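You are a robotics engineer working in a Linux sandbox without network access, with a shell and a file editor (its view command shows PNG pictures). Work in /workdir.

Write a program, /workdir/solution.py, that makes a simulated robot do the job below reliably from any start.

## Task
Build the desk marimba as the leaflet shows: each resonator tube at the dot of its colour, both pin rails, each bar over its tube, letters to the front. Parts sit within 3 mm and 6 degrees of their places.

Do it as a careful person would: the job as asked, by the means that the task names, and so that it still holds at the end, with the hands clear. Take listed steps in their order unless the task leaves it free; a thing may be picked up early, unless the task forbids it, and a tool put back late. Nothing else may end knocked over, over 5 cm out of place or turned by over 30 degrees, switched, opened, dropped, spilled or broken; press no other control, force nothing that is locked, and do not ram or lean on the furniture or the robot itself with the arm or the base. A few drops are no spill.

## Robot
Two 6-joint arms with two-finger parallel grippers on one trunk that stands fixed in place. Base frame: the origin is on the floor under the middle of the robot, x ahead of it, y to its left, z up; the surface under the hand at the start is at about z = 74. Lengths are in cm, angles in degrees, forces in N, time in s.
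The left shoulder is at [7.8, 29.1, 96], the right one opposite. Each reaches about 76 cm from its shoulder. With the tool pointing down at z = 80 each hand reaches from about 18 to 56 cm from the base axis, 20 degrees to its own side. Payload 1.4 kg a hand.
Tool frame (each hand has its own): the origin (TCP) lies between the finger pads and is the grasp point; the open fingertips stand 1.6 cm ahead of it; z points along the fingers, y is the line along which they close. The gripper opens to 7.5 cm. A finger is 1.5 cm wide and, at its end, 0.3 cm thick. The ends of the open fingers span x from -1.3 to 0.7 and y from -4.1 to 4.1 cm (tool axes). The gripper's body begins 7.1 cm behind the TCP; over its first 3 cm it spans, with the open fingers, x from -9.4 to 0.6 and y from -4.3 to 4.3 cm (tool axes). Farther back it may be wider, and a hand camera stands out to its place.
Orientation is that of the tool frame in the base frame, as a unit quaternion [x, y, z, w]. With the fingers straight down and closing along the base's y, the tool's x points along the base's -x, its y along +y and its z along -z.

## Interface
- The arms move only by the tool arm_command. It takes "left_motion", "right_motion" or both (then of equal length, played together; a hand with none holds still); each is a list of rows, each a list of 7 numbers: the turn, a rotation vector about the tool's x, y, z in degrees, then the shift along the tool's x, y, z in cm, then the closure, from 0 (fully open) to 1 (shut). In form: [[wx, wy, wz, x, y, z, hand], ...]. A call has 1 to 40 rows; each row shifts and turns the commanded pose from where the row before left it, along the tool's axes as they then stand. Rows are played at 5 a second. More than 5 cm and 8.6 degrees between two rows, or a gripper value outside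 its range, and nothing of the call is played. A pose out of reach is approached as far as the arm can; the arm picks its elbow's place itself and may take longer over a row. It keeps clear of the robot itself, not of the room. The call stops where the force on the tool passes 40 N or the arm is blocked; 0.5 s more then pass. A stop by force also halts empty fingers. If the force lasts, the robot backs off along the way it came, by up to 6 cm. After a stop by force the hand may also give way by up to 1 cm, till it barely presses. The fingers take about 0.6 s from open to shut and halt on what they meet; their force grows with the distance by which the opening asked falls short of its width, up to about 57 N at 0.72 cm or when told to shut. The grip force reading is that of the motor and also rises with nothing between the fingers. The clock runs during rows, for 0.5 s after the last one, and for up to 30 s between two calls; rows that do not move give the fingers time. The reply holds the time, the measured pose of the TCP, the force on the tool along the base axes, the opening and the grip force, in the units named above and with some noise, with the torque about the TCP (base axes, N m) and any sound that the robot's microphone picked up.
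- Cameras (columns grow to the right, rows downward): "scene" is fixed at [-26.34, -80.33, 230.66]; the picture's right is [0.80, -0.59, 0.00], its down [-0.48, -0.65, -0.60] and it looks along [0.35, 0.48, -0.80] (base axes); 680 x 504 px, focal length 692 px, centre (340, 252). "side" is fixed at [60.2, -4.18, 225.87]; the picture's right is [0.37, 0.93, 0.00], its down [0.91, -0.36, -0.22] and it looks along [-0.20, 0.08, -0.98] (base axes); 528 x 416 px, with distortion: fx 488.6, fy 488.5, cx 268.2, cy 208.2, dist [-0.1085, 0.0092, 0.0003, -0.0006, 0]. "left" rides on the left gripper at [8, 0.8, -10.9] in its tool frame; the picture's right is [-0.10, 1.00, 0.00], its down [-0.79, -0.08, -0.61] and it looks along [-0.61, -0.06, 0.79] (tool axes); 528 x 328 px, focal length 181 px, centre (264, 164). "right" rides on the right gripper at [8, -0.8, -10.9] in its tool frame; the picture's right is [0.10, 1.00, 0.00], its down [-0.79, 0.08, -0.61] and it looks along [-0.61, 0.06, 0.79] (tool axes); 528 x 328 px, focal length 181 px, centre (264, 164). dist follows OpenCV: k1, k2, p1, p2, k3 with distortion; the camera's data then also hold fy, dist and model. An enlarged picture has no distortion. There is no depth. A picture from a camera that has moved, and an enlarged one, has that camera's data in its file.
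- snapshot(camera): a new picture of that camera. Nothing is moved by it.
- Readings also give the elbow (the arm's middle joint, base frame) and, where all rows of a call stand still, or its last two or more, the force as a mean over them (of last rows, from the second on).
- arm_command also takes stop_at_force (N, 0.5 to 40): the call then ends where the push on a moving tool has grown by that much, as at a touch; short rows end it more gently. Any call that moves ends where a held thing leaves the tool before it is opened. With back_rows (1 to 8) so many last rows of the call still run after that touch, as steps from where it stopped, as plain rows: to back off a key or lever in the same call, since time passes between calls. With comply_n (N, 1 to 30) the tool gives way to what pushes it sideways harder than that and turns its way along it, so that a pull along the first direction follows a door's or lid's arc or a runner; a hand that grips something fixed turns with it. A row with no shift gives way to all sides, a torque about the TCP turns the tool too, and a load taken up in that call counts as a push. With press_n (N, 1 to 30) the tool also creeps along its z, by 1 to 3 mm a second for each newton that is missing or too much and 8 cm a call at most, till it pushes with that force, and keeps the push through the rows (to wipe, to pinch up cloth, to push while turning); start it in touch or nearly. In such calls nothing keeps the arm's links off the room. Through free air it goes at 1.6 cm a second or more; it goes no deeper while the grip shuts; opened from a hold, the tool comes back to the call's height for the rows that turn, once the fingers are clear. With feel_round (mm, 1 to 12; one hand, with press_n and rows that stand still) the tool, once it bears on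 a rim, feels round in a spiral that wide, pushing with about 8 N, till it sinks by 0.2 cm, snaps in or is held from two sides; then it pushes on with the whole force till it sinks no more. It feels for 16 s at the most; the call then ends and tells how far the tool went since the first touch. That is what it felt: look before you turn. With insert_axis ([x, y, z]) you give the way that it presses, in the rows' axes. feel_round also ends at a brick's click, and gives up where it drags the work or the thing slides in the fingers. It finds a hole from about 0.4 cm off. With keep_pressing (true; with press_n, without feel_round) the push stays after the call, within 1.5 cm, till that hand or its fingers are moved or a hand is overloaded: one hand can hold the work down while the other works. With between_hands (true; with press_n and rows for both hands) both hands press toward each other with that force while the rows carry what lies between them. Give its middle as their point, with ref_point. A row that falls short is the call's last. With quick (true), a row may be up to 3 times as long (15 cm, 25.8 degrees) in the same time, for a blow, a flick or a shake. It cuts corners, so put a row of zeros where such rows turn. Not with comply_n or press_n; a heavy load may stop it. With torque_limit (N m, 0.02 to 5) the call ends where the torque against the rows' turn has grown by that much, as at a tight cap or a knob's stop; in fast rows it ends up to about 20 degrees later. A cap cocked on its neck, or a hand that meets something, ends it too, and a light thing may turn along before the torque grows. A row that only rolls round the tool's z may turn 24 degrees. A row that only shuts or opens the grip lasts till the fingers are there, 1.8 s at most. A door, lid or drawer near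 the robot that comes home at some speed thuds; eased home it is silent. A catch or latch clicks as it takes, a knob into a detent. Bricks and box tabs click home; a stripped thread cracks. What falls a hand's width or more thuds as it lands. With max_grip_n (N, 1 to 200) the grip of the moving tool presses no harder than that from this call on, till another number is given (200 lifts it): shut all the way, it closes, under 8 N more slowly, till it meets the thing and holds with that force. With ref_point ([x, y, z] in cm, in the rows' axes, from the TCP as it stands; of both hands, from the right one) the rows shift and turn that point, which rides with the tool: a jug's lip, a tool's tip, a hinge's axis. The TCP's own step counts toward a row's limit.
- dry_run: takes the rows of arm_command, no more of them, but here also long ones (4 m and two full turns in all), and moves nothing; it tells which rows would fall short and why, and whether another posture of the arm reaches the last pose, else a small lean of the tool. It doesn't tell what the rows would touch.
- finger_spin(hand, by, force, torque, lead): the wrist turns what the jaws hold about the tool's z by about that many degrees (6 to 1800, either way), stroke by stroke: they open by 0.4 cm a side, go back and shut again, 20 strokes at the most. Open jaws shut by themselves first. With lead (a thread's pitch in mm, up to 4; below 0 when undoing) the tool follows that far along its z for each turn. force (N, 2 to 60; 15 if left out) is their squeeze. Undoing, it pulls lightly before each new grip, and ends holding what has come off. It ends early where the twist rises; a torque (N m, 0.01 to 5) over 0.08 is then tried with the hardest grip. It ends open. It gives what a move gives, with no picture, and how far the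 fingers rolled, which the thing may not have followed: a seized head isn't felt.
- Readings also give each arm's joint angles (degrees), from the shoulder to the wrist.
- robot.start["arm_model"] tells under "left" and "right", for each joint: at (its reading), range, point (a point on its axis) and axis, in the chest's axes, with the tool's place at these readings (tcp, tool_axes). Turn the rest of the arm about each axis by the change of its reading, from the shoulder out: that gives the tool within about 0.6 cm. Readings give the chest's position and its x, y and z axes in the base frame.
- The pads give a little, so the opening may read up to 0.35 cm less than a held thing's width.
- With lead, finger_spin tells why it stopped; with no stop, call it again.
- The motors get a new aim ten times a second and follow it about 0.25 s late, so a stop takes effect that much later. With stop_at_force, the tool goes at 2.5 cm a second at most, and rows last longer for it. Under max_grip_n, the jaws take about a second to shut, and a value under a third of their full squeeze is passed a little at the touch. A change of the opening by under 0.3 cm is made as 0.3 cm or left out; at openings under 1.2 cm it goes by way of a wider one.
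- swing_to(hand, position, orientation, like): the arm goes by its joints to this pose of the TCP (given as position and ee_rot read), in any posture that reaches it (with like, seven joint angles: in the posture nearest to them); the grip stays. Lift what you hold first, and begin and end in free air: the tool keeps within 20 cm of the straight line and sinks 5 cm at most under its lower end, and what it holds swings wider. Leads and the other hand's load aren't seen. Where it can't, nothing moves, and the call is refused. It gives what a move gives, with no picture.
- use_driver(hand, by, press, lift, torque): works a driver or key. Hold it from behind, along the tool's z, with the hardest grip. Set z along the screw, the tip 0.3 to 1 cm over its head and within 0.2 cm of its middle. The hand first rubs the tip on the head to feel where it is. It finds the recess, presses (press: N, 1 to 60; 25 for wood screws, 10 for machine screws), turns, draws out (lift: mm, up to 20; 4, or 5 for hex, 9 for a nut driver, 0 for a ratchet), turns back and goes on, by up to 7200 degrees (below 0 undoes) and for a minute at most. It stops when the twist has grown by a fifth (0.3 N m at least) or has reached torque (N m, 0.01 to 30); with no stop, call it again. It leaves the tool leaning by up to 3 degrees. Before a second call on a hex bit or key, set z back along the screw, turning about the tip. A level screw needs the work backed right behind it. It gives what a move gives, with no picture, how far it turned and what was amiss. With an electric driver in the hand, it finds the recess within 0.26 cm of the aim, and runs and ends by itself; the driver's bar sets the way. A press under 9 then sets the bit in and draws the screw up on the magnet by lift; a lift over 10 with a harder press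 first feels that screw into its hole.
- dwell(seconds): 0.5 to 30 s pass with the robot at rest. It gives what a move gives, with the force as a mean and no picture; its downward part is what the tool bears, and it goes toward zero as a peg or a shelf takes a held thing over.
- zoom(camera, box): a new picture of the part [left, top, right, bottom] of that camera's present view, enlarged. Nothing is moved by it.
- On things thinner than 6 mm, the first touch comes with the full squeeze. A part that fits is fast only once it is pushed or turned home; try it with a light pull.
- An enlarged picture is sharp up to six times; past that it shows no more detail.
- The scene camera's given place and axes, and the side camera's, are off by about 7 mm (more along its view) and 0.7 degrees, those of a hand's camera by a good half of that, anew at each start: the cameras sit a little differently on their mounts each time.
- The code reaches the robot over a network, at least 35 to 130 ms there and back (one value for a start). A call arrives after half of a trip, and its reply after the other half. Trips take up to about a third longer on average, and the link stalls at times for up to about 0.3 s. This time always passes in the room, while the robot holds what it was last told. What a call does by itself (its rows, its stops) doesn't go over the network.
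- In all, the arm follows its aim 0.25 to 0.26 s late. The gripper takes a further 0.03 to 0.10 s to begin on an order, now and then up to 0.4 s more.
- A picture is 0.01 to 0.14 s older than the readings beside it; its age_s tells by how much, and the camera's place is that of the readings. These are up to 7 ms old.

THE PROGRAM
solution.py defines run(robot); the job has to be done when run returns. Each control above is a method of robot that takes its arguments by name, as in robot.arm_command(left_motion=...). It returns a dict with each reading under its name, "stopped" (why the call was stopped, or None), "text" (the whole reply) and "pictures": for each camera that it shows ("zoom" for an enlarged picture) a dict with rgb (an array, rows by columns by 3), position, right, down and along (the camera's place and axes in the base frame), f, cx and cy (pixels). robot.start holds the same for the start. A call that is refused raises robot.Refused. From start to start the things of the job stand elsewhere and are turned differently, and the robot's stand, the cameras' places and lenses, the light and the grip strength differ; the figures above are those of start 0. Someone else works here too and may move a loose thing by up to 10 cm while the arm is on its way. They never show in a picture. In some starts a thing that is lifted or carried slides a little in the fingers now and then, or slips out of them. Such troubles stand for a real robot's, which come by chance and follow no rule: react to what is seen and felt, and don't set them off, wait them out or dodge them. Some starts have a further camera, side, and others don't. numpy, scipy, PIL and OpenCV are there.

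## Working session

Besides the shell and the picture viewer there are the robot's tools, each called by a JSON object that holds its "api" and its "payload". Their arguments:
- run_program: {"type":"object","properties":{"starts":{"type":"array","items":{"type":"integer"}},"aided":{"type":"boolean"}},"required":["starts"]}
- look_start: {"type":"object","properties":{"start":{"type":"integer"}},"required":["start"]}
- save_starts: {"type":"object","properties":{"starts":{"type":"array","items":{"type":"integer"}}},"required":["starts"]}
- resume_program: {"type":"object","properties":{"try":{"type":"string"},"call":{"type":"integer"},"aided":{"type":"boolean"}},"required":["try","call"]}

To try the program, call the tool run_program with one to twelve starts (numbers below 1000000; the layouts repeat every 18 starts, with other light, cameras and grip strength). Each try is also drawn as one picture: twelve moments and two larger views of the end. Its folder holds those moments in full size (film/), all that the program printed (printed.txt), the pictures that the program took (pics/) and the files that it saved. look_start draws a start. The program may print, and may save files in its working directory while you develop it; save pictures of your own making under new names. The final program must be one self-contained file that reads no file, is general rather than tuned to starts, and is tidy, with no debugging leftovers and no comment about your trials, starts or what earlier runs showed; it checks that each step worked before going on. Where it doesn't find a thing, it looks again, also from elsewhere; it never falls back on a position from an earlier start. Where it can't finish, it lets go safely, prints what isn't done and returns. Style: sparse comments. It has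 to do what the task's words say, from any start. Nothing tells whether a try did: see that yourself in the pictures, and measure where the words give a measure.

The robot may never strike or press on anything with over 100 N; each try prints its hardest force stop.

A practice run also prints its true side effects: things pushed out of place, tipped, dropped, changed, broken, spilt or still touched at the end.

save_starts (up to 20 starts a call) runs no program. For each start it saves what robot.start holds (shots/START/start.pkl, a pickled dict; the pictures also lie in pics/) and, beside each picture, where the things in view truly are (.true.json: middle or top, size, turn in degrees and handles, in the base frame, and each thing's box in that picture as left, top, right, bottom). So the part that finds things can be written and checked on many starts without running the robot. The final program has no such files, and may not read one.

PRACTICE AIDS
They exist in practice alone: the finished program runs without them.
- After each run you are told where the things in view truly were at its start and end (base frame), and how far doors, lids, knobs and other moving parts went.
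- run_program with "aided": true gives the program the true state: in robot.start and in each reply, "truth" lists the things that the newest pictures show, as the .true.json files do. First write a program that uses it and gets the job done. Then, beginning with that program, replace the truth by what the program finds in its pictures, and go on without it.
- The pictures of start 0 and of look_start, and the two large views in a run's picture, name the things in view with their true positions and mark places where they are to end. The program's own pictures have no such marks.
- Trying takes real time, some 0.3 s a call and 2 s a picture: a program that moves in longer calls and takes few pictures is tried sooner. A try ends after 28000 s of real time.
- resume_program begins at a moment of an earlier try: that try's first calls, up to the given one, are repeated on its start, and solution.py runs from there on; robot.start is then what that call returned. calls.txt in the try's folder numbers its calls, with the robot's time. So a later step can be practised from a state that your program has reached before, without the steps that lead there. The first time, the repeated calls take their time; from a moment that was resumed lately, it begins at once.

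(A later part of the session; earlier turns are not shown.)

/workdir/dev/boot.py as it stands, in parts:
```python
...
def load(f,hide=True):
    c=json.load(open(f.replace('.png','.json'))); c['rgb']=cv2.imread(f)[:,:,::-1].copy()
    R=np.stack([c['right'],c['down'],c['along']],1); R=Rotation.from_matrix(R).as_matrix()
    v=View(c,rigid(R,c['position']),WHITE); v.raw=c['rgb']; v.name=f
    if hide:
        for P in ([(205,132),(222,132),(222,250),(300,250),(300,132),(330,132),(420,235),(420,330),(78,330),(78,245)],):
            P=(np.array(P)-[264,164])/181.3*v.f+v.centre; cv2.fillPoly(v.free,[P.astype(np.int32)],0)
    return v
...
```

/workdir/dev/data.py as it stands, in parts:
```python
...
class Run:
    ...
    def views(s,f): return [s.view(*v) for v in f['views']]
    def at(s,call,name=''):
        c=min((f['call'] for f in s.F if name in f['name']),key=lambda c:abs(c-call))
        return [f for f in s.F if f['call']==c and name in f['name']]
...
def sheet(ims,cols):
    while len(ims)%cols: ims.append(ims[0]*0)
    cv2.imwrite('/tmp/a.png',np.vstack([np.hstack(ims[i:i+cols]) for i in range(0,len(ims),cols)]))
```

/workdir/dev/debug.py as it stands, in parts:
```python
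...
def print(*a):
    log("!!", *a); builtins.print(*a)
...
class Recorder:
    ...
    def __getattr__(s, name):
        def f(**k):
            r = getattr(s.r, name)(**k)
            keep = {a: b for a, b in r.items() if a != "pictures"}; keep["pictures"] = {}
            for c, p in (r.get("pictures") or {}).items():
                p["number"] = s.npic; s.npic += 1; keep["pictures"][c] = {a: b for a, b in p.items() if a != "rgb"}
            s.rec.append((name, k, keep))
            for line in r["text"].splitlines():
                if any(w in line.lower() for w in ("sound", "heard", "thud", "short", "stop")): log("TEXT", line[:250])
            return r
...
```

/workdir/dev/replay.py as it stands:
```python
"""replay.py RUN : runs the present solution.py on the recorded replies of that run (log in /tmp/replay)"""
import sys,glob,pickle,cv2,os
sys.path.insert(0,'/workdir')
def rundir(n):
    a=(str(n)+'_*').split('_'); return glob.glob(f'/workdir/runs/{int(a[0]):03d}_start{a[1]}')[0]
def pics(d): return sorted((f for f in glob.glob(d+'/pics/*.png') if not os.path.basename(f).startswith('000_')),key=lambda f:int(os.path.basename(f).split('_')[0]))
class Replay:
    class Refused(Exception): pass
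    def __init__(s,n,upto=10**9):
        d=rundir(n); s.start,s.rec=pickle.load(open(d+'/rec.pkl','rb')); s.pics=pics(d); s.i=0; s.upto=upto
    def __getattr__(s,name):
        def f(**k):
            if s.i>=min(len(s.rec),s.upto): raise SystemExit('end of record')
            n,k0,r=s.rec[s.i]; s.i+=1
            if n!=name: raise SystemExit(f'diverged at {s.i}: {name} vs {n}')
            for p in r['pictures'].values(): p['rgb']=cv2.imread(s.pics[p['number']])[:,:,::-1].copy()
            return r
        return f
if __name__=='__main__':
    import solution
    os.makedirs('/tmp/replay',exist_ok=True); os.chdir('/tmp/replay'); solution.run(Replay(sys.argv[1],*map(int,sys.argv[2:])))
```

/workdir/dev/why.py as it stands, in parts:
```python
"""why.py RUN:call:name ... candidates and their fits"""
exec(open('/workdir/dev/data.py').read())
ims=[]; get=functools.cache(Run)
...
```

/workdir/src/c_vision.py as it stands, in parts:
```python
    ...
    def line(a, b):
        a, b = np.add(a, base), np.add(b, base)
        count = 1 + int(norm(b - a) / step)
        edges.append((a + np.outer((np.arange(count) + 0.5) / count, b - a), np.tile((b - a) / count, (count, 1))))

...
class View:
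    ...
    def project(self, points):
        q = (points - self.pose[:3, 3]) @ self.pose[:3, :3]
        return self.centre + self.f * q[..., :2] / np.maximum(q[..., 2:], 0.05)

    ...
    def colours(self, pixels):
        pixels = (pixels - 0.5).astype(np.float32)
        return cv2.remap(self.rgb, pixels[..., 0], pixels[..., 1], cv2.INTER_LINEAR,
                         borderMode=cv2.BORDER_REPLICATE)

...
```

```bash
cd /workdir; dev/lg 15_7 0 520 150 | grep -B9 -A1 '!!' | head -120
```

```text
195 observe left level [.29 -.42 -.05] | teal tube .92/39 [-.02 -.12 -.04] | purple tube .94/58 [.35 .87 -.07] | yellow bar .88/89 [-.36 -.28 -.02] | 
195 pick 4.0 off [.24 .85 -10.07] [-.07 -.53 -.] change [-.56 .43 .] [. . .]
197 missed blue bar
197 observe left level [.26 -.1 .08] | teal tube .77/49 [.18 -.49 -.05] | purple tube .96/77 [.35 .4 .01] | yellow bar .89/106 [-.12 -.02 .04] | orang
197 pick 1.8 off [-.06 .1 -4.04] [-.22 -.51 .62] change [-.51 .52 .] [. . .]
199 missed teal tube
199 observe left level [.07 -.06 .07] | yellow bar .95/84 [.14 .07 .]
201 missed teal tube
201 observe left level [.12 .12 .02] | yellow bar .97/196 [-.12 -.03 .01] | purple tube .94/55 [.05 .45 -.] | orange bar .96/74 [.03 .1 .03]
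201 !! teal tube: the teal tube is not where it was
202 travel left (19.4 46.9 88.7 y49 t-0 r-0) off [.11 -.03 -.34] [51. 1. 127. 50. . 2.]
--
207 missed front rail
207 missed rear rail
207 observe left level [.08 .34 -.11] | teal tube .94/83 [1.31 .27 -.1] | purple tube .92/109 [.75 .08 -.36] | frame .79/560 [.28 .23 .09] | yellow ba
207 plan teal tube left (19.0 46.3 78.8 y109 t-0 r0) total 1.0 here .3 seat .7
208 travel left (19.0 46.3 88.7 y109 t-0 r0) off [-.02 -.01 .21] [60. -4. 131. 52. -. -47.]
209 observe left level [-.16 -.04 .06] | teal tube .94/39 [.46 .3 .03] | blue bar .99/132 [-.44 .04 -.01]
209 pick 4.0 off [-.2 .89 -10.02] [.45 -.11 -1.54] change [-.91 -.07 .] [. . .]
210 TEXT stops so far: 1
210 TEXT stopped in row 4 (left hand): the arm was blocked; the commanded pose is now the measured one
210 !! teal tube: the left arm was stopped: stopped in row 4 (left hand): the arm was blocked; the commanded pose is now the measured one
211 TEXT stops so far: 1
--
255 missed rear rail
255 observe right level [.04 .28 .06] | blue tube .91/40 [.1 -.14 .02] | front rail .95/525 [-.59 .33 .12] | teal bar .99/109 [-.51 -.91 .11] | frame 
255 pick 1.8 off [-1.3 -.21 -4.41] [.34 .14 -.87] change [-.82 -.75 -.14] [. -. -.]
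256 TEXT stops so far: 1
257 missed blue tube
257 observe right level [.06 .06 .06] | pink tube .83/47 [.45 .36 .06]
259 missed blue tube
259 missed rear rail
259 observe right level [-.07 -.18 -.04] | front rail .97/417 [-.49 .28 .06] | pink tube .92/77 [1. .54 .12] | frame .93/224 [-.23 -.3 -.02] | green b
259 !! blue tube: the blue tube is not where it was
260 TEXT stops so far: 1
--
273 missed rear rail
273 observe right level [.16 -. -.09] | blue tube .64/67 [-1.21 -.26 -.02] | front rail .97/339 [-.88 .44 .1] | frame .97/356 [-.3 -.11 -.03] | pink t
273 pick 1.8 off [-2.05 -.01 -4.35] [.16 .33 -.47] change [.53 -.13 .09] [. . -.]
274 TEXT stops so far: 1
275 missed blue tube
275 observe right level [.05 .08 -.07] | pink tube .90/61 [-.18 .1 -.02]
277 missed blue tube
277 missed rear rail
277 observe right level [-.31 -.18 .09] | front rail .98/381 [-.88 .85 .07] | pink tube .78/101 [.11 .1 -.09] | frame .96/285 [-.39 -.18 -.04]
277 !! blue tube: the blue tube is not where it was
278 TEXT stops so far: 1
--
392 pick 1.8 off [-.14 -.14 -4.28] [.29 .01 .39] change [.26 -.15 -.05] [-.01 . -.05]
393 TEXT stops so far: 1
394 missed rear rail
394 missed front rail
394 missed teal bar
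394 observe left level [. . .]
396 missed rear rail
396 missed front rail
396 observe left level [.3 -.1 -.05] | teal bar .93/91 [.15 -.15 .02]
396 !! rear rail: the rear rail is not where it was
397 TEXT stops so far: 1
--
415 pick 1.8 off [.12 .23 -4.14] [-.63 -.21 .32] change [.57 .23 -.1] [-.04 -. -.21]
416 TEXT stops so far: 1
417 missed rear rail
417 missed front rail
417 missed teal bar
417 observe right level [. . .]
419 missed rear rail
419 missed front rail
419 observe right level [.08 -.17 -.05] | teal bar .93/82 [-.12 -.1 -.01]
419 !! rear rail: the rear rail is not where it was
420 TEXT stops so far: 1
--
458 plan front rail left (18.2 3.1 77.9 y1 t-10 r0) total 1.7 here .7 seat 1.0
459 TEXT stops so far: 1
459 travel right (26.0 -38.0 98.0 y-0 t-0 r0) off [.18 -.18 .59] [-18. -6. 110. 73. -1. -17.]
460 TEXT stops so far: 1
460 travel left (18.2 3.1 89.9 y1 t-10 r0) off [-.22 .5 -.38] [-54. 17. 107. 62. -9. -52.]
461 missed front rail
461 observe left level [.42 .13 .02] | teal bar .90/38 [1.98 .58 .18]
463 missed front rail
463 observe left level [. . .]
463 !! front rail: the front rail is not where it was
464 TEXT stops so far: 1
--
468 plan front rail right (17.9 3.1 77.9 y0 t-0 r0) total 3.0 here 2.8 seat .2
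469 TEXT stops so far: 1
469 travel left (26.0 38.0 98.0 y-0 t-0 r0) off [.03 .07 .26] [19. -4. 109. 74. -. 18.]
470 TEXT stops so far: 1
470 travel right (17.9 3.1 89.7 y0 t-0 r0) off [-.45 -.25 .31] [64. 19. 99. 58. 2. 62.]
471 missed front rail
471 observe right level [. . .]
473 missed front rail
473 observe right level [. . .]
473 !! front rail: the front rail is not where it was
474 TEXT stops so far: 1
--
476 travel left (26.0 12.0 98.0 y-0 t-0 r0) off [-.19 .09 -.17] [-36. 5. 99. 74. -1. -34.]
479 observe left level [.14 .08 -.01] | front rail .74/1525 [.41 -.13 .11] | frame .86/1990 [.24 -.38 -.01] | purple bar .82/112 [.5 -.81 -.2] | orang
479 plan front rail left (17.9 3.1 77.9 y0 t-0 r0) total 5.2 here 5.0 seat .2
480 TEXT stops so far: 1
480 travel left (17.9 3.1 89.7 y0 t-0 r0) off [.08 .18 .2] [-58. 11. 111. 58. -2. -58.]
481 missed front rail
481 observe left level [-.37 .16 -.09] | purple bar .70/32 [-.25 -.42 -.1]
483 missed front rail
483 observe left level [-.07 -.52 -.02] | frame .91/335 [.16 -.08 .02] | purple bar .86/80 [-.31 -.21 -.3]
483 !! front rail: the front rail is not where it was
484 TEXT stops so far: 1
--
488 plan front rail right (18.1 -1.1 77.9 y0 t-10 r0) total 5.6 here 3.1 seat 2.6
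489 TEXT stops so far: 1
489 travel left (26.0 38.0 98.0 y-0 t-0 r0) off [-.02 .13 .26] [19. -3. 109. 74. -1. 19.]
490 TEXT stops so far: 1
490 travel right (18.1 -1.1 89.9 y0 t-10 r0) off [-.55 -.22 .13] [57. 18. 103. 62. 9. 54.]
491 missed front rail
491 observe right level [.46 -.11 -.18] | teal bar .92/54 [-.82 -1.54 -.11]
493 missed front rail
493 observe right level [-.01 -.24 -.08] | teal bar .95/138 [-.46 -.47 -.01]
493 !! front rail: the front rail is not where it was
494 TEXT stops so far: 1
--
```

```bash
cd /workdir; cat dev/crop.py; cat dev/data.py; python3 dev/crop.py 15_7 420 3 199 201 257 394 396 461 463 471 209
```

```text
"""crop.py RUN scale cols call[:l,t,r,b] ... raw pictures (gamma lifted)"""
import sys,pickle,cv2,numpy as np
sys.path[:0]=['/workdir','/workdir/dev']
from replay import *
d=rundir(sys.argv[1]); P=pics(d); start,rec=pickle.load(open(d+'/rec.pkl','rb')); W=int(sys.argv[2]); cols=int(sys.argv[3]); ims=[]
for a in sys.argv[4:]:
    a=a.split(':'); c=int(a[0])
    while rec[c-1][0] not in('zoom','snapshot'): c+=1
    n=list(rec[c-1][2]['pictures'].values())[0]['number']; im=cv2.imread(P[n])
    if len(a)>1: l,t,r,b=map(int,a[1].split(',')); im=im[t:b,l:r]
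    im=(255*(im/255.)**.65).astype(np.uint8)
    im=cv2.resize(im,(W,ims[0].shape[0] if ims else W*im.shape[0]//im.shape[1]),interpolation=cv2.INTER_CUBIC); cv2.putText(im,str(c),(3,12),0,.45,(255,255,0)); ims.append(im)
while len(ims)%cols: ims.append(ims[0]*0)
cv2.imwrite('/tmp/a.png',np.vstack([np.hstack(ims[i:i+cols]) for i in range(0,len(ims),cols)]))
"""helpers on recorded runs"""
import sys,pickle,cv2,numpy as np,functools,glob
sys.path[:0]=['/workdir','/workdir/dev']
from replay import rundir,pics
import solution as S
S.note_fit=lambda *a:None
class Run:
    def __init__(s,name):
        s.name=name; d=rundir(name); s.P=pics(d); s.F=pickle.load(open(d+'/fits.pkl','rb')); s.start,s.rec=pickle.load(open(d+'/rec.pkl','rb'))
        if int(name.split('_')[0])<=13:
            Q=S.planar(0,0,0,-90); cv=lambda L:[(k,p@Q if k[2]==S.FELT else p) for k,p in L]
            for f in s.F:
                f['others']=cv(f['others']); f['bodies']=f['bodies'][:1]+cv(f['bodies'][1:])
                if 'rail' in f['name']: f['pose']=f['pose']@Q
        s.meta={p['number']:p for _,_,r in s.rec for p in r['pictures'].values()}
    def view(s,n,pose,white,hidden):
        v=S.View({**s.meta[n],'rgb':cv2.imread(s.P[n])[:,:,::-1]},pose,white)
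        for h in hidden: cv2.fillConvexPoly(v.free,h,0)
        return v
    def views(s,f): return [s.view(*v) for v in f['views']]
    def at(s,call,name=''):
        c=min((f['call'] for f in s.F if name in f['name']),key=lambda c:abs(c-call))
        return [f for f in s.F if f['call']==c and name in f['name']]
    def desk(s,f):
        """the map as it was at that fit"""
        D=S.Desk(); body=next(b for b in [D.frame,*D.parts] if b.name==f['name']); used={body}
        def take(k):
            b=next(b for b in [D.frame,*D.parts] if S._KEY(b.solids)[1:]==k[1:] and b not in used); used.add(b); return b
        for k,p in f['others']: take(k).pose=p
        body.pose=f['pose']
        for k,p in f['bodies'][1:]:
            b=take(k); b.pose=f['pose']@p
        if D.frame.pose is not None:
            a,b=D.rails
            near=lambda x,y: x.pose is not None and np.linalg.norm((D.frame.pose@y.seat-x.pose)[:3,3])<.01
            if near(a,b) or near(b,a): a.pose,b.pose=b.pose,a.pose; body={a:b,b:a}.get(body,body)
            for b in D.parts: b.seated=near(b,b)
        return D,body
def draw(v,bodies,others,sc=1,box=None,text=''):
    im=np.clip(v.rgb[...,::-1]*170,0,255).astype(np.uint8); im=(255*(im/255.)**.75).astype(np.uint8)
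    ed=S.visible_edges(v,bodies,others); Q=v.project(ed.points); o=np.zeros(2)
    if box:
        c=(Q.min(0)+Q.max(0))/2; h=np.ptp(Q,axis=0).max()/2+8; sc=box/2/h; o=c-h
        im=cv2.warpAffine(im,np.array([[sc,0,(.5-o[0])*sc-.5],[0,sc,(.5-o[1])*sc-.5]]),(box,box),flags=cv2.INTER_CUBIC)
    else: im=cv2.resize(im,None,fx=sc,fy=sc,interpolation=cv2.INTER_CUBIC)
    if len(Q):
        off,su=S.match_edges(v,ed,3)
        for q,e,s in zip((Q-o)*sc,off,su):
            cv2.circle(im,(int((q[0]-.5)*16),int((q[1]-.5)*16)),16,(0,255,0) if s>.12 and abs(e)<1.2 else (0,255,255) if s>.12 else (0,0,255),-1,cv2.LINE_AA,4)
    cv2.putText(im,text,(3,12),0,.4,(255,255,0)); return im
def sheet(ims,cols):
    while len(ims)%cols: ims.append(ims[0]*0)
    cv2.imwrite('/tmp/a.png',np.vstack([np.hstack(ims[i:i+cols]) for i in range(0,len(ims),cols)]))
```

View /tmp/a.png

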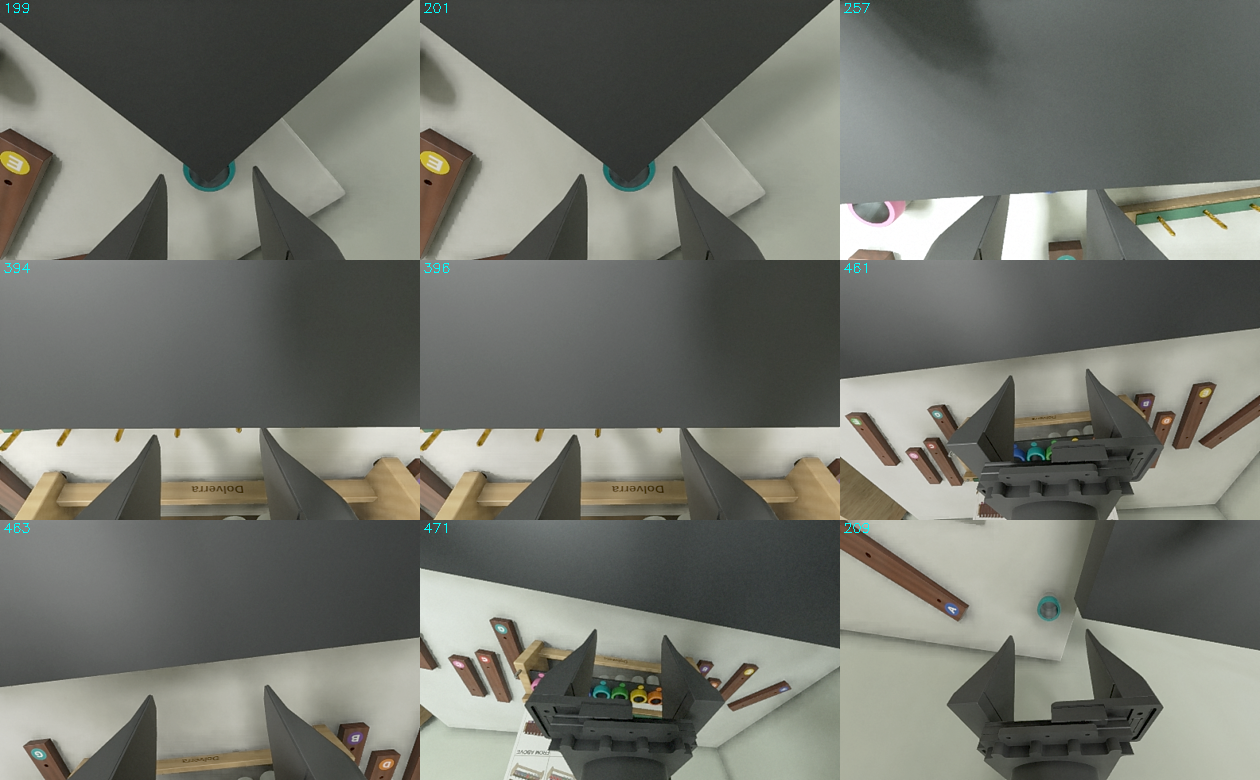

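```bash
cd /workdir; cat > dev/calls.py <<'E'
"""calls.py RUN call... : the call's rows and reply"""
import sys,pickle,numpy as np
sys.path[:0]=['/workdir','/workdir/dev']
from replay import rundir
np.set_printoptions(precision=2,suppress=True,linewidth=200)
start,rec=pickle.load(open(rundir(sys.argv[1])+'/rec.pkl','rb'))
for c in map(int,sys.argv[2:]):
    n,k,r=rec[c-1]; hand=next((h for h in('left','right') if h+'_motion' in k),k.get('camera'))
    if n=='arm_command':
        rows=np.array(k[hand+'_motion']); print(c,hand,len(rows),'rows',*rows[:6])
    print(c,*[f"{a.split('_',1)[1]} {r[a]}" for a in r if a.startswith(hand) and 'rot' not in a],'t',r['clock'],r['stopped'])
E
python3 dev/calls.py 15_7 208 210 211; python3 dev/calls.py 15_0 245 247; dev/lg 15_12 420 436 170 | grep -v "missed"
```

```text
208 left 28 rows [ 0.03 -0.01  0.01 -0.    0.    0.    0.  ] [ 0.75 -0.47 -4.17  0.14  0.4   0.28  0.  ] [ 0.75 -0.46 -4.16  0.11  0.41  0.27  0.  ] [ 0.7  -0.48 -4.18  0.08  0.43  0.27  0.  ] [ 0.69 -0.48 -4.18  0.05  0.43  0.26  0.  ] [ 0.64 -0.48 -4.19  0.02  0.44  0.25  0.  ]
245 left 3 rows [ 0.1   0.05  0.    0.    0.03 -1.44  1.  ] [ 0.1   0.06  0.    0.01  0.03 -1.44  1.  ] [0. 0. 0. 0. 0. 0. 1.]
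420 at [.01 -.03 -.08] [-.8 1.4 1.5]
421 gap 4.41 [.4 .7 1.]
424 grip .95/750 [-.45 -.22 -.02] [.04 -.03 -.01]
424 destination direct inf best 1.2
425 TEXT stopped in row 5 (left hand): the held thing left the tool; the commanded pose is now the measured one
425 !! rear rail: the rear rail slipped out
427 travel left (32.6 -1.0 91.7 y-0 t11 r-0) off [-.01 . -.] [-47. 34. 74. 68. 6. -47.]
428 travel left (26.0 38.0 98.0 y-0 t-0 r0) off [.09 .12 -.06] [19. -1. 108. 76. -1. 18.]
429 travel right (26.0 -12.0 98.0 y-0 t-0 r0) off [-.11 -.07 -.05] [35. 6. 99. 75. 2. 34.]
432 observe right level [-.16 .06 .07] | front rail .78/953 [-.64 .67 .1] | frame .79/406 [.06 -.25 .05] | red bar .91/144 [-.19 .26 -.71]
433 travel right (30.0 -22.0 94.0 y80 t10 r0) off [-.33 -.06 .1] [20. -4. 117. 61. 10. -58.]
436 observe right level [-.27 1.08 .37] | frame .88/573 [-.34 .04 -.07] | front rail .81/416 [-.18 -.21 .37] | teal bar .98/284 [-.23 -.61 -.15]Traceback (most recent call last):
  File "/workdir/dev/calls.py", line 11, in <module>
    print(c,*[f"{a.split('_',1)[1]} {r[a]}" for a in r if a.startswith(hand) and 'rot' not in a],'t',r['clock'],r['stopped'])
                 ~~~~~~~~~~~~~~^^^
IndexError: list index out of range
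Traceback (most recent call last):
  File "/workdir/dev/calls.py", line 11, in <module>
    print(c,*[f"{a.split('_',1)[1]} {r[a]}" for a in r if a.startswith(hand) and 'rot' not in a],'t',r['clock'],r['stopped'])
                 ~~~~~~~~~~~~~~^^^
IndexError: list index out of range
```

```bash
cd /workdir; sed -i "s/a.startswith(hand) and/a.startswith(hand+'_') and/" dev/calls.py; python3 dev/calls.py 15_7 208 210 211; python3 dev/calls.py 15_0 245 247 | cut -c1-300;  python3 dev/calls.py 15_12 422 425 | cut -c1-300; dev/lg 15_12 436 470 170 | grep -v "missed" | head; python3 dev/crop.py 15_12 640 2 430 434 440 446
```

```text
208 left 28 rows [ 0.03 -0.01  0.01 -0.    0.    0.    0.  ] [ 0.75 -0.47 -4.17  0.14  0.4   0.28  0.  ] [ 0.75 -0.46 -4.16  0.11  0.41  0.27  0.  ] [ 0.7  -0.48 -4.18  0.08  0.43  0.27  0.  ] [ 0.69 -0.48 -4.18  0.05  0.43  0.26  0.  ] [ 0.64 -0.48 -4.19  0.02  0.44  0.25  0.  ]
208 position [19.02, 46.26, 88.33] ft_force [0.8, -1.3, -0.7] wrist_torque [-0.03, 0.02, -0.03] finger_gap 7.46 grasp_force 0.1 joint angles [-60.4, -4.1, 0.0, 131.1, 52.3, 89.7, 46.6] elbow [6.1, 30.11, 122.3] t 297.5 None
210 left 5 rows [ 0.46 -0.15 -1.54 -0.91 -0.07  0.02  0.2 ] [ 0.   -0.06  0.01  0.02  0.04  1.95  0.2 ] [ 0.   -0.07  0.    0.02  0.04  1.96  0.2 ] [ 0.02 -0.07  0.    0.01  0.03  1.95  0.2 ] [0.  0.  0.  0.  0.  0.  0.2]
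210 position [18.57, 46.59, 87.61] ft_force [0.7, 0.2, -1.5] wrist_torque [-0.01, 0.04, 0.01] finger_gap 5.96 grasp_force 0.0 joint angles [-61.9, -2.7, 0.0, 131.6, 51.1, 89.8, 46.8] elbow [6.39, 30.7, 122.41] t 298.9 stopped in row 4 (left hand): the arm was blocked; the commanded pose is now the measured one
211 left 3 rows [ 0.    0.05  0.    0.   -0.   -0.62  0.2 ] [0.  0.  0.  0.  0.  0.  0.2] [0.  0.  0.  0.  0.  0.  0.2]
211 position [18.6, 46.64, 88.22] ft_force [-0.2, 0.2, -1.2] mean force [0.04, -0.21, -1.46] wrist_torque [0.0, -0.02, -0.01] finger_gap 5.96 grasp_force 0.1 joint angles [-61.9, -3.4, 0.0, 130.8, 52.4, 89.8, 46.8] elbow [6.19, 30.41, 122.39] t 300.0 None
245 left 3 rows [ 0.1   0.05  0.    0.    0.03 -1.44  1.  ] [ 0.1   0.06  0.    0.01  0.03 -1.44  1.  ] [0. 0. 0. 0. 0. 0. 1.]
245 position [21.84, 53.52, 81.05] ft_force [0.3, 0.3, -1.3] wrist_torque [0.03, 0.01, 0.0] finger_gap 3.44 grasp_force 37.4 joint angles [-54.8, 23.6, 0.0, 117.0, 39.5, 91.3, -2.8] elbow [13.19, 40.3, 120.2] t 378.3 None
247 left 21 rows [ 0.23  0.1   0.    0.01  0.07 -2.88  1.  ] [ 0.2   0.08  0.    0.01  0.05 -2.89  1.  ] [ 0.21  0.07  0.    0.01  0.05 -2.91  1.  ] [ 0.11  0.03  0.    0.01  0.02 -1.55  1.  ] [-0.08 -0.03  5.    1.2  -2.72 -0.05  1.  ] [-0.07 -0.03  5.48  0.96 -2.81 -0.06  1.  ]
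247 position [21.72, 53.6, 91.12] ft_force [0.1, 0.2, -1.3] wrist_torque [0.05, -0.01, 0.02] finger_gap 0.0 grasp_force 25.9 joint angles [-55.2, 14.2, 0.0, 104.5, 61.6, 91.2, -2.7] elbow [10.82, 37.0, 121.59] t 380.5 stopped in row 4 (left hand): the held thing left the tool; the commanded pose is 
422 left 4 rows [ 0.   -0.01 -0.   -0.13  0.03 -0.99  1.  ] [ 0.01  0.    0.   -0.13  0.02 -1.    1.  ] [ 0.   -0.01  0.   -0.12  0.03 -0.99  1.  ] [0. 0. 0. 0. 0. 0. 1.]
422 position [30.32, -0.01, 80.54] ft_force [0.0, -0.8, -2.5] wrist_torque [-0.05, 0.01, 0.0] finger_gap 4.41 grasp_force 37.4 joint angles [49.0, 37.0, 0.0, 95.5, 43.7, 96.4, 47.3] elbow [17.7, 16.51, 117.11] t 525.6 None
425 left 7 rows [ 0.02 -0.01 -0.   -0.38  0.08 -2.98  1.  ] [ 0.03  0.01 -0.01 -0.38  0.08 -2.96  1.  ] [ 0.    0.02  0.   -0.38  0.08 -2.95  1.  ] [-0.01  0.01  0.   -0.21  0.05 -1.63  1.  ] [-0.32 -0.12 -0.96 -2.8  -0.79  0.48  1.  ] [-0.38 -0.05 -0.68 -2.77 -0.83  0.57  1.  ]
425 position [32.65, -0.97, 91.53] ft_force [-0.5, 0.4, 0.5] wrist_torque [0.02, 0.0, 0.01] finger_gap 0.0 grasp_force 41.0 joint angles [47.4, 34.1, 0.0, 74.0, 67.5, 96.5, 47.1] elbow [17.41, 17.59, 117.89] t 528.7 stopped in row 5 (left hand): the held thing left the tool; the commanded pose is no
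436 observe right level [-.27 1.08 .37] | frame .88/573 [-.34 .04 -.07] | front rail .81/416 [-.18 -.21 .37] | teal bar .98/284 [-.23 -.61 -.15]
437 travel right (26.0 -38.0 98.0 y-0 t-0 r0) off [.42 .03 -.21] [-20. -3. 109. 73. 3. -21.]
438 travel left (26.0 12.0 98.0 y-0 t-0 r0) off [-.23 -.05 .33] [-36. 9. 95. 78. -2. -35.]
442 observe left level [.29 .42 .2] | rear rail .80/822 [-1.71 -57.26 .8] | front rail .83/1068 [.4 -.17 .09] | frame .81/617 [.24 -.29 .01] | orange bar .94/115 [-.25 -1
442 !! rear rail: no way to take the rear rail to its place
442 ===== rear rail FAILED
442 ===== front rail
442 plan front rail left (23.5 5.2 77.9 y0 t10 r0) total 2.1 here .9 seat 1.2
443 travel left (23.5 5.2 88.8 y0 t10 r0) off [-.43 .11 .19] [-52. 12. 110. 54. 5. -52.]
444 observe left level [.05 -.56 -.05] | front rail .92/396 [-.03 -.44 .01] | rear rail .86/293 [-1.66 -57.27 .81] | frame .84/119 [-.02 -.46 -.07]
```

View /tmp/a.png

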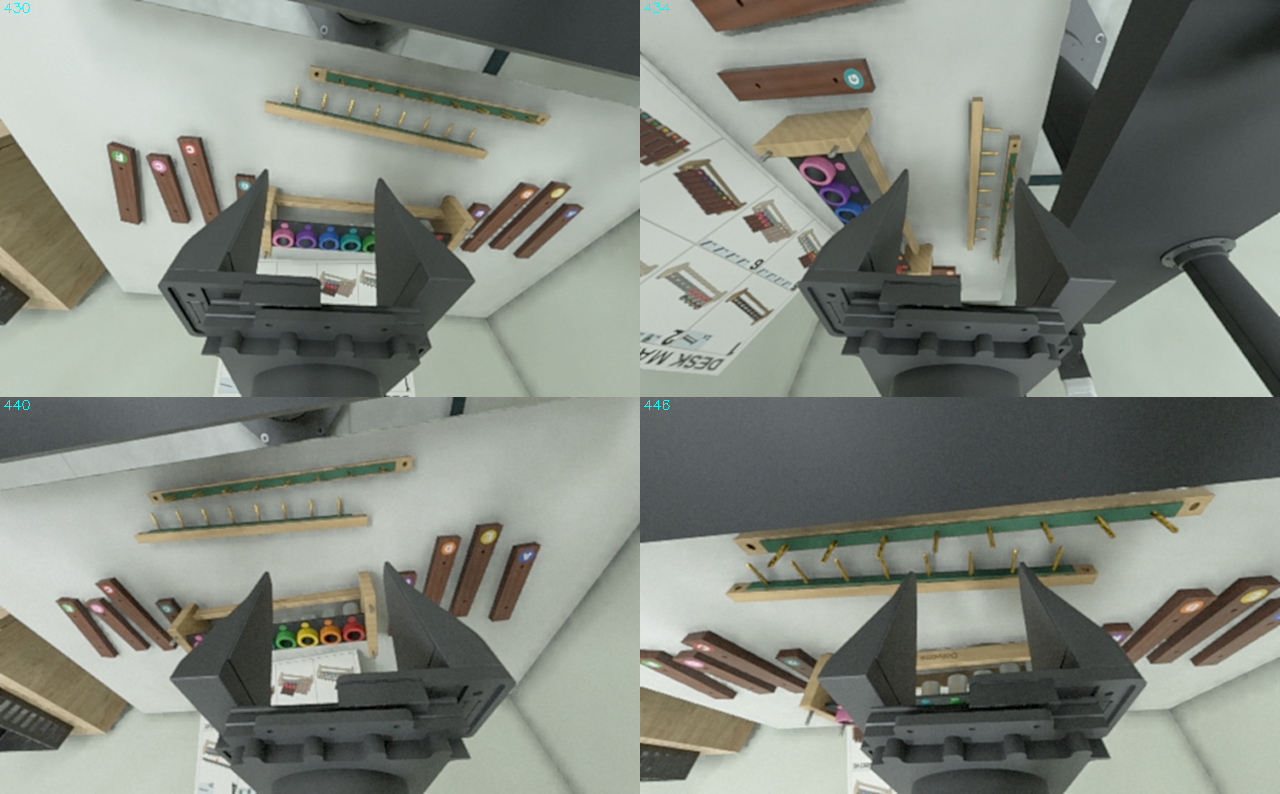

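```bash
cd /workdir; python3 - <<'E'
import pickle
s,rec=pickle.load(open('runs/015_start7/rec.pkl','rb'))
print([l for l in rec[209][2]['text'].splitlines() if not l.startswith(('left_','right_','chest'))])
E
dev/lg 15_7 211 232 150 | grep -v "missed\|TEXT\|observe"; echo; dev/lg 15_5 0 900 150 | grep -v "missed\|TEXT" | grep -B7 '!!' | head -24; echo; dev/lg 15_17 0 900 150 | grep -v "missed\|TEXT" | grep -B9 '!!' | head -12; echo;  dev/lg 15_15 0 900 150 | grep -v "missed\|TEXT" | grep -B7 '!!' | head -24
```

```text
['clock: 298.9', "left joints allow a turn about the tool's z of: [180.0, -70.0]", 'the left forearm leant on something, up to 25 N', 'stops so far: 1', 'stopped in row 4 (left hand): the arm was blocked; the commanded pose is now the measured one']
211 travel left (18.6 46.6 88.8 y109 t-1 r1) off [.03 .05 -.03] [62. -3. 131. 52. -. -47.]
212 travel left (24.0 36.0 95.0 y-0 t-12 r0) off [.18 .01 -.04] [14. 2. 114. 74. 2. 12.]
216 plan teal tube left (19.1 46.3 78.8 y4 t-0 r0) total 1.1 here .4 seat .7
217 travel left (19.1 46.3 88.7 y4 t-0 r0) off [-.29 -.01 .3] [43. -3. 131. 52. 1. 39.]
218 pick 4.0 off [.83 .15 -10.12] [.98 -1.04 .13] change [-.56 .11 .] [. . -.]
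220 pick 1.8 off [-.14 -.16 -4.04] [-.41 .04 -.44] change [-.51 .03 .] [. . -.]
222 pick 1.5 off [-.2 .04 -1.66] [-.4 .49 -.8] change [-.42 .09 .] [. . -.02]
223 at [-.07 .07 .05] [-.9 .3 .3]
224 gap 3.45 [2.1 .5 1.8]
226 grip 1.00/54 [.12 .32 .] [.01 -.02 -.02]
226 destination direct -1.5 best .6
227 travel left (38.1 -1.0 91.9 y-89 t-0 r-0) off [.35 -.22 .11] [-47. 52. 44. 83. -2. 41.]
231 grip .97/61 [-.33 -.08 .] [-. -.07 .07]
231 offsets .91/307 [-.21 .17 1.33] [-1.16 -.3 -.51] [.4 -.7 .6]

679 grip .92/107 [-.02 .05 -.01] [-. -.01 .01]
679 offsets .84/299 [.36 -.06 1.64] [.45 -.06 1.49] [-.96 -.75 -.6] [-.4 -.5 -.6]
681 grip .81/107 [.02 .06 -.03] [. . .]
681 offsets .78/334 [-.08 . .29] [-.04 . .29] [-.02 .12 -.27] [-.2 .6 1.2]
683 grip .84/110 [-.01 .04 -.06] [.01 . -.]
683 offsets .74/339 [.04 -. -.87] [.09 -. -.88] [-.1 -.19 -.38] [-.2 .3 .1]
685 grip .82/129 [-.03 .06 -.04] [. -.01 .01]
685 !! pink bar: the frame is out of sight
--
718 grip .84/110 [.07 .1 -.03] [. .01 -.]
718 offsets .75/332 [. .05 .16] [.03 .05 .16] [-.01 .1 -.19] [-.1 .7 -.3]
720 grip .81/107 [-.05 .03 -.] [. -.01 .]
720 offsets .76/339 [-.04 .11 -.73] [-.02 .11 -.74] [-.05 .1 -.12] [. -.3 .6]
722 grip .88/121 [. .06 -.07] [.01 . .]
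722 offsets .71/352 [.07 -.02 -2.29] [.13 -.02 -2.24] [.35 -.19 -.39] [.1 -.8 -.1]
724 grip .85/136 [-. .06 -.06] [.01 -. .01]
724 !! pink bar: the frame is out of sight
--
771 sits yellow bar .90/353 1 [.02 .08 .07] [.02 .08 .04]
771 sits green bar .94/436 1 [.05 .06 .1] [.05 .06 .04]
771 sits teal bar .79/387 1 [.09 .06 .16] [.09 .04 .06]
771 sits blue bar .75/178 1 [.06 .04 .06] [.06 .04 -.01]
771 sits purple bar .93/79 1 [.06 .04 .06] [.06 .02 .01]
771 sits pink bar .89/159 1 [.04 -. -.05] [.04 . -.09]

646 gap 3.34 [.3 . 3.3]
648 grip 1.00/137 [-.09 -.17 -.08] [-.03 -.04 -.03]
648 destination direct 1.1 best 3.6
649 travel right (48.1 -19.9 91.3 y0 t10 r0) off [-.16 .08 .53] [13. 35. 71. 61. -2. 12.]
650 observe right level [-.32 .22 .09] | frame .85/421 [-.03 .01 .]
652 grip .54/108 [.02 .02 .05] [-.01 -.01 .02]
652 offsets .88/320 [.13 -.03 1.48] [.24 -.03 1.37] [-.76 .35 -.7] [-1.2 -.4 -.3]
654 grip .48/108 [-.31 .05 -.04] [. -. -.04]
654 grip .29/109 [-.47 .25 -.02] [-. -. -.06]
654 !! pink bar: the pink bar has shifted in the fingers
--
703 sits red bar .95/187 1 [-.01 .05 .05] [-.02 .02 .07]

483 observe right level [.16 -1.58 .71] | red bar .94/90 [.15 -.54 -.04] | pink bar .92/40 [-.07 .5 -.04] | frame .84/675 [-.22 . .04] | teal bar 1.00
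483 pick 1.8 off [.73 1.72 -13.29] [.37 1.21 2.46] change [-.55 1.58 .] [. . 1.43]
485 observe right level [.03 -.27 .09] | red bar .93/130 [.25 -.38 -.02] | pink bar .82/94 [-.39 -.12 -.1] | frame .91/358 [-.16 .24 .03] | teal bar 1
485 pick 1.5 off [1.21 1.35 -12.83] [.3 -.09 1.77] change [-.53 1.56 .] [. . 1.42]
487 observe right level [-.03 .06 -.07] | red bar .94/189 [-.1 -.24 -.01] | frame .93/412 [-.14 .22 .04] | pink bar .75/92 [-.3 -.67 -.18] | teal bar 
487 pick 1.5 off [.92 .89 -13.11] [.38 .76 .72] change [-.55 1.58 .] [. . 1.41]
490 at [.43 .13 -.85] [-.4 -4.8 27.1]
490 !! red bar: the fingers did not get round the red bar
--
586 grip .97/111 [.05 -.02 .05] [-. .02 .02]
586 offsets .84/949 [. .03 -1.09] [-.04 .03 -1.04] [.27 .1 .22] [.9 .4 -.8]
588 grip .93/106 [-.01 .01 -.] [-. . .]
588 offsets .85/924 [.04 .01 -2.36] [-.01 .01 -2.35] [.04 .24 .23] [1.1 1.1 .]
591 sits orange bar .89/140 1 [-.02 .11 .07] [-.02 .1 .03]
591 ===== orange bar seated
591 ===== yellow bar
591 !! yellow bar: no way to take the yellow bar to its place
--
879 sits yellow bar .82/258 1 [.03 -.05 .06] [.03 -.05 .16]
879 sits green bar .88/294 1 [.06 .13 .07] [.05 .15 .16]
879 sits teal bar .94/395 1 [.07 -.09 .04] [.07 -.1 .1]
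879 sits blue bar .81/298 1 [.06 -.07 -.01] [.06 -.09 .01]
879 sits purple bar .95/65 1 [.04 -.04 -.04] [.04 -.05 -.04]
879 sits pink bar .91/168 1 [.03 .04 .02] [.04 -.01 .02]
```

```bash
cd /workdir; python3 - <<'E'
import pickle,glob,collections,re
kinds=collections.Counter()
for f in sorted(glob.glob('runs/*/rec.pkl')):
    try: s,rec=pickle.load(open(f,'rb'))
    except Exception: continue
    for i,(n,k,r) in enumerate(rec):
        if not isinstance(r,dict) or 'text' not in r or n=='dry_run': continue
        for l in r['text'].splitlines():
            if l.startswith(('left_','right_','chest','clock','stops so far','left joints','right joints')): continue
            kinds[re.sub(r'[-\d.]+','#',l)[:70]]+=1
            if 'leant' in l or 'struck' in l or 'touch' in l:
                h='left' if 'left' in l else 'right'; print(f[5:16],i+1,l,r[h+'_position'],r[h+'_joint angles'])
for k,v in kinds.most_common(30): print(v,k)
E
sed -i 's/"short", "stop")): log/"short", "stopped", "leant", "struck")): log/' dev/debug.py; ls runs/015_start7/film | head -20
```

```text
013_start17 63 the left forearm leant on something, up to 37 N [24.43, 46.79, 95.56] [-35.9, 6.5, 0.0, 104.0, 73.2, 91.4, -32.6]
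013_start7/ 63 the left forearm leant on something, up to 10 N [23.79, 51.62, 95.64] [-42.8, 11.6, 0.0, 98.1, 73.5, 93.0, -40.9]
015_start7/ 210 the left forearm leant on something, up to 25 N [18.57, 46.59, 87.61] [-61.9, -2.7, 0.0, 131.6, 51.1, 89.8, 46.8]
3737 # times; it has an f, cx and cy of its own
2009 taken
29 left hand out of reach, approached as far as the arm can: row # (row #
23 right hand out of reach, approached as far as the arm can: row # (row 
7 stopped in row # (right hand): the force on the tool passed its limit 
5 stopped in row # (left hand): the held thing left the tool; the comman
3 stopped in row # (right hand): the held thing left the tool; the comma
3 stopped in row # (left hand): the arm was blocked (arm near the robot'
3 the left forearm leant on something, up to # N
2 stopped in row # (left hand): the arm was blocked (forearm on somethin
2 heard: thud
1 stopped in row # (right hand): the arm was blocked (arm near the robot
1 stopped in row # (left hand): the arm was blocked; the commanded pose 
00_0s.png
01_55s.png
02_82s.png
03_123s.png
04_159s.png
05_222s.png
06_277s.png
07_393s.png
08_485s.png
09_668s.png
10_788s.png
11_889s.png
```

```bash
cd /workdir; cat > /tmp/top.py <<'E'
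exec(open('/workdir/dev/data.py').read())
ims=[]
for name,fx,fy in [('15_0',44.8,10.1),('15_2',47.3,-4.7),('15_5',48.3,10.9),('15_7',37.7,1),('15_8',47.2,15.8),('15_12',47.9,-.7),('15_15',50.5,10.4),('15_17',48.8,-5.3)]:
    R=Run(name); f=R.at(46)[-1]; v=R.views(f)[0]
    # level by the fitted bodies is ignored
    xs=np.arange(80,0,-.25); ys=np.arange(fy+75,fy+15,-.2)
    P=np.stack([*np.meshgrid(xs,ys,indexing='ij'),np.full((len(xs),len(ys)),74.)],-1)
    im=np.clip(v.colours(v.project(P))[...,::-1]*170,0,255).astype(np.uint8).copy()
    for d in (45,50,55,60): c=int((75-d)/.2); cv2.line(im,(c,0),(c,14),(0,0,255)); cv2.line(im,(c,300),(c,320),(0,0,255)); cv2.putText(im,str(d),(c-8,26),0,.35,(0,0,255))
    cv2.putText(im,name,(3,12),0,.4,(255,0,0)); ims.append(im)
sheet(ims,4)
E
python3 /tmp/top.py
```

```text
(no output)
```

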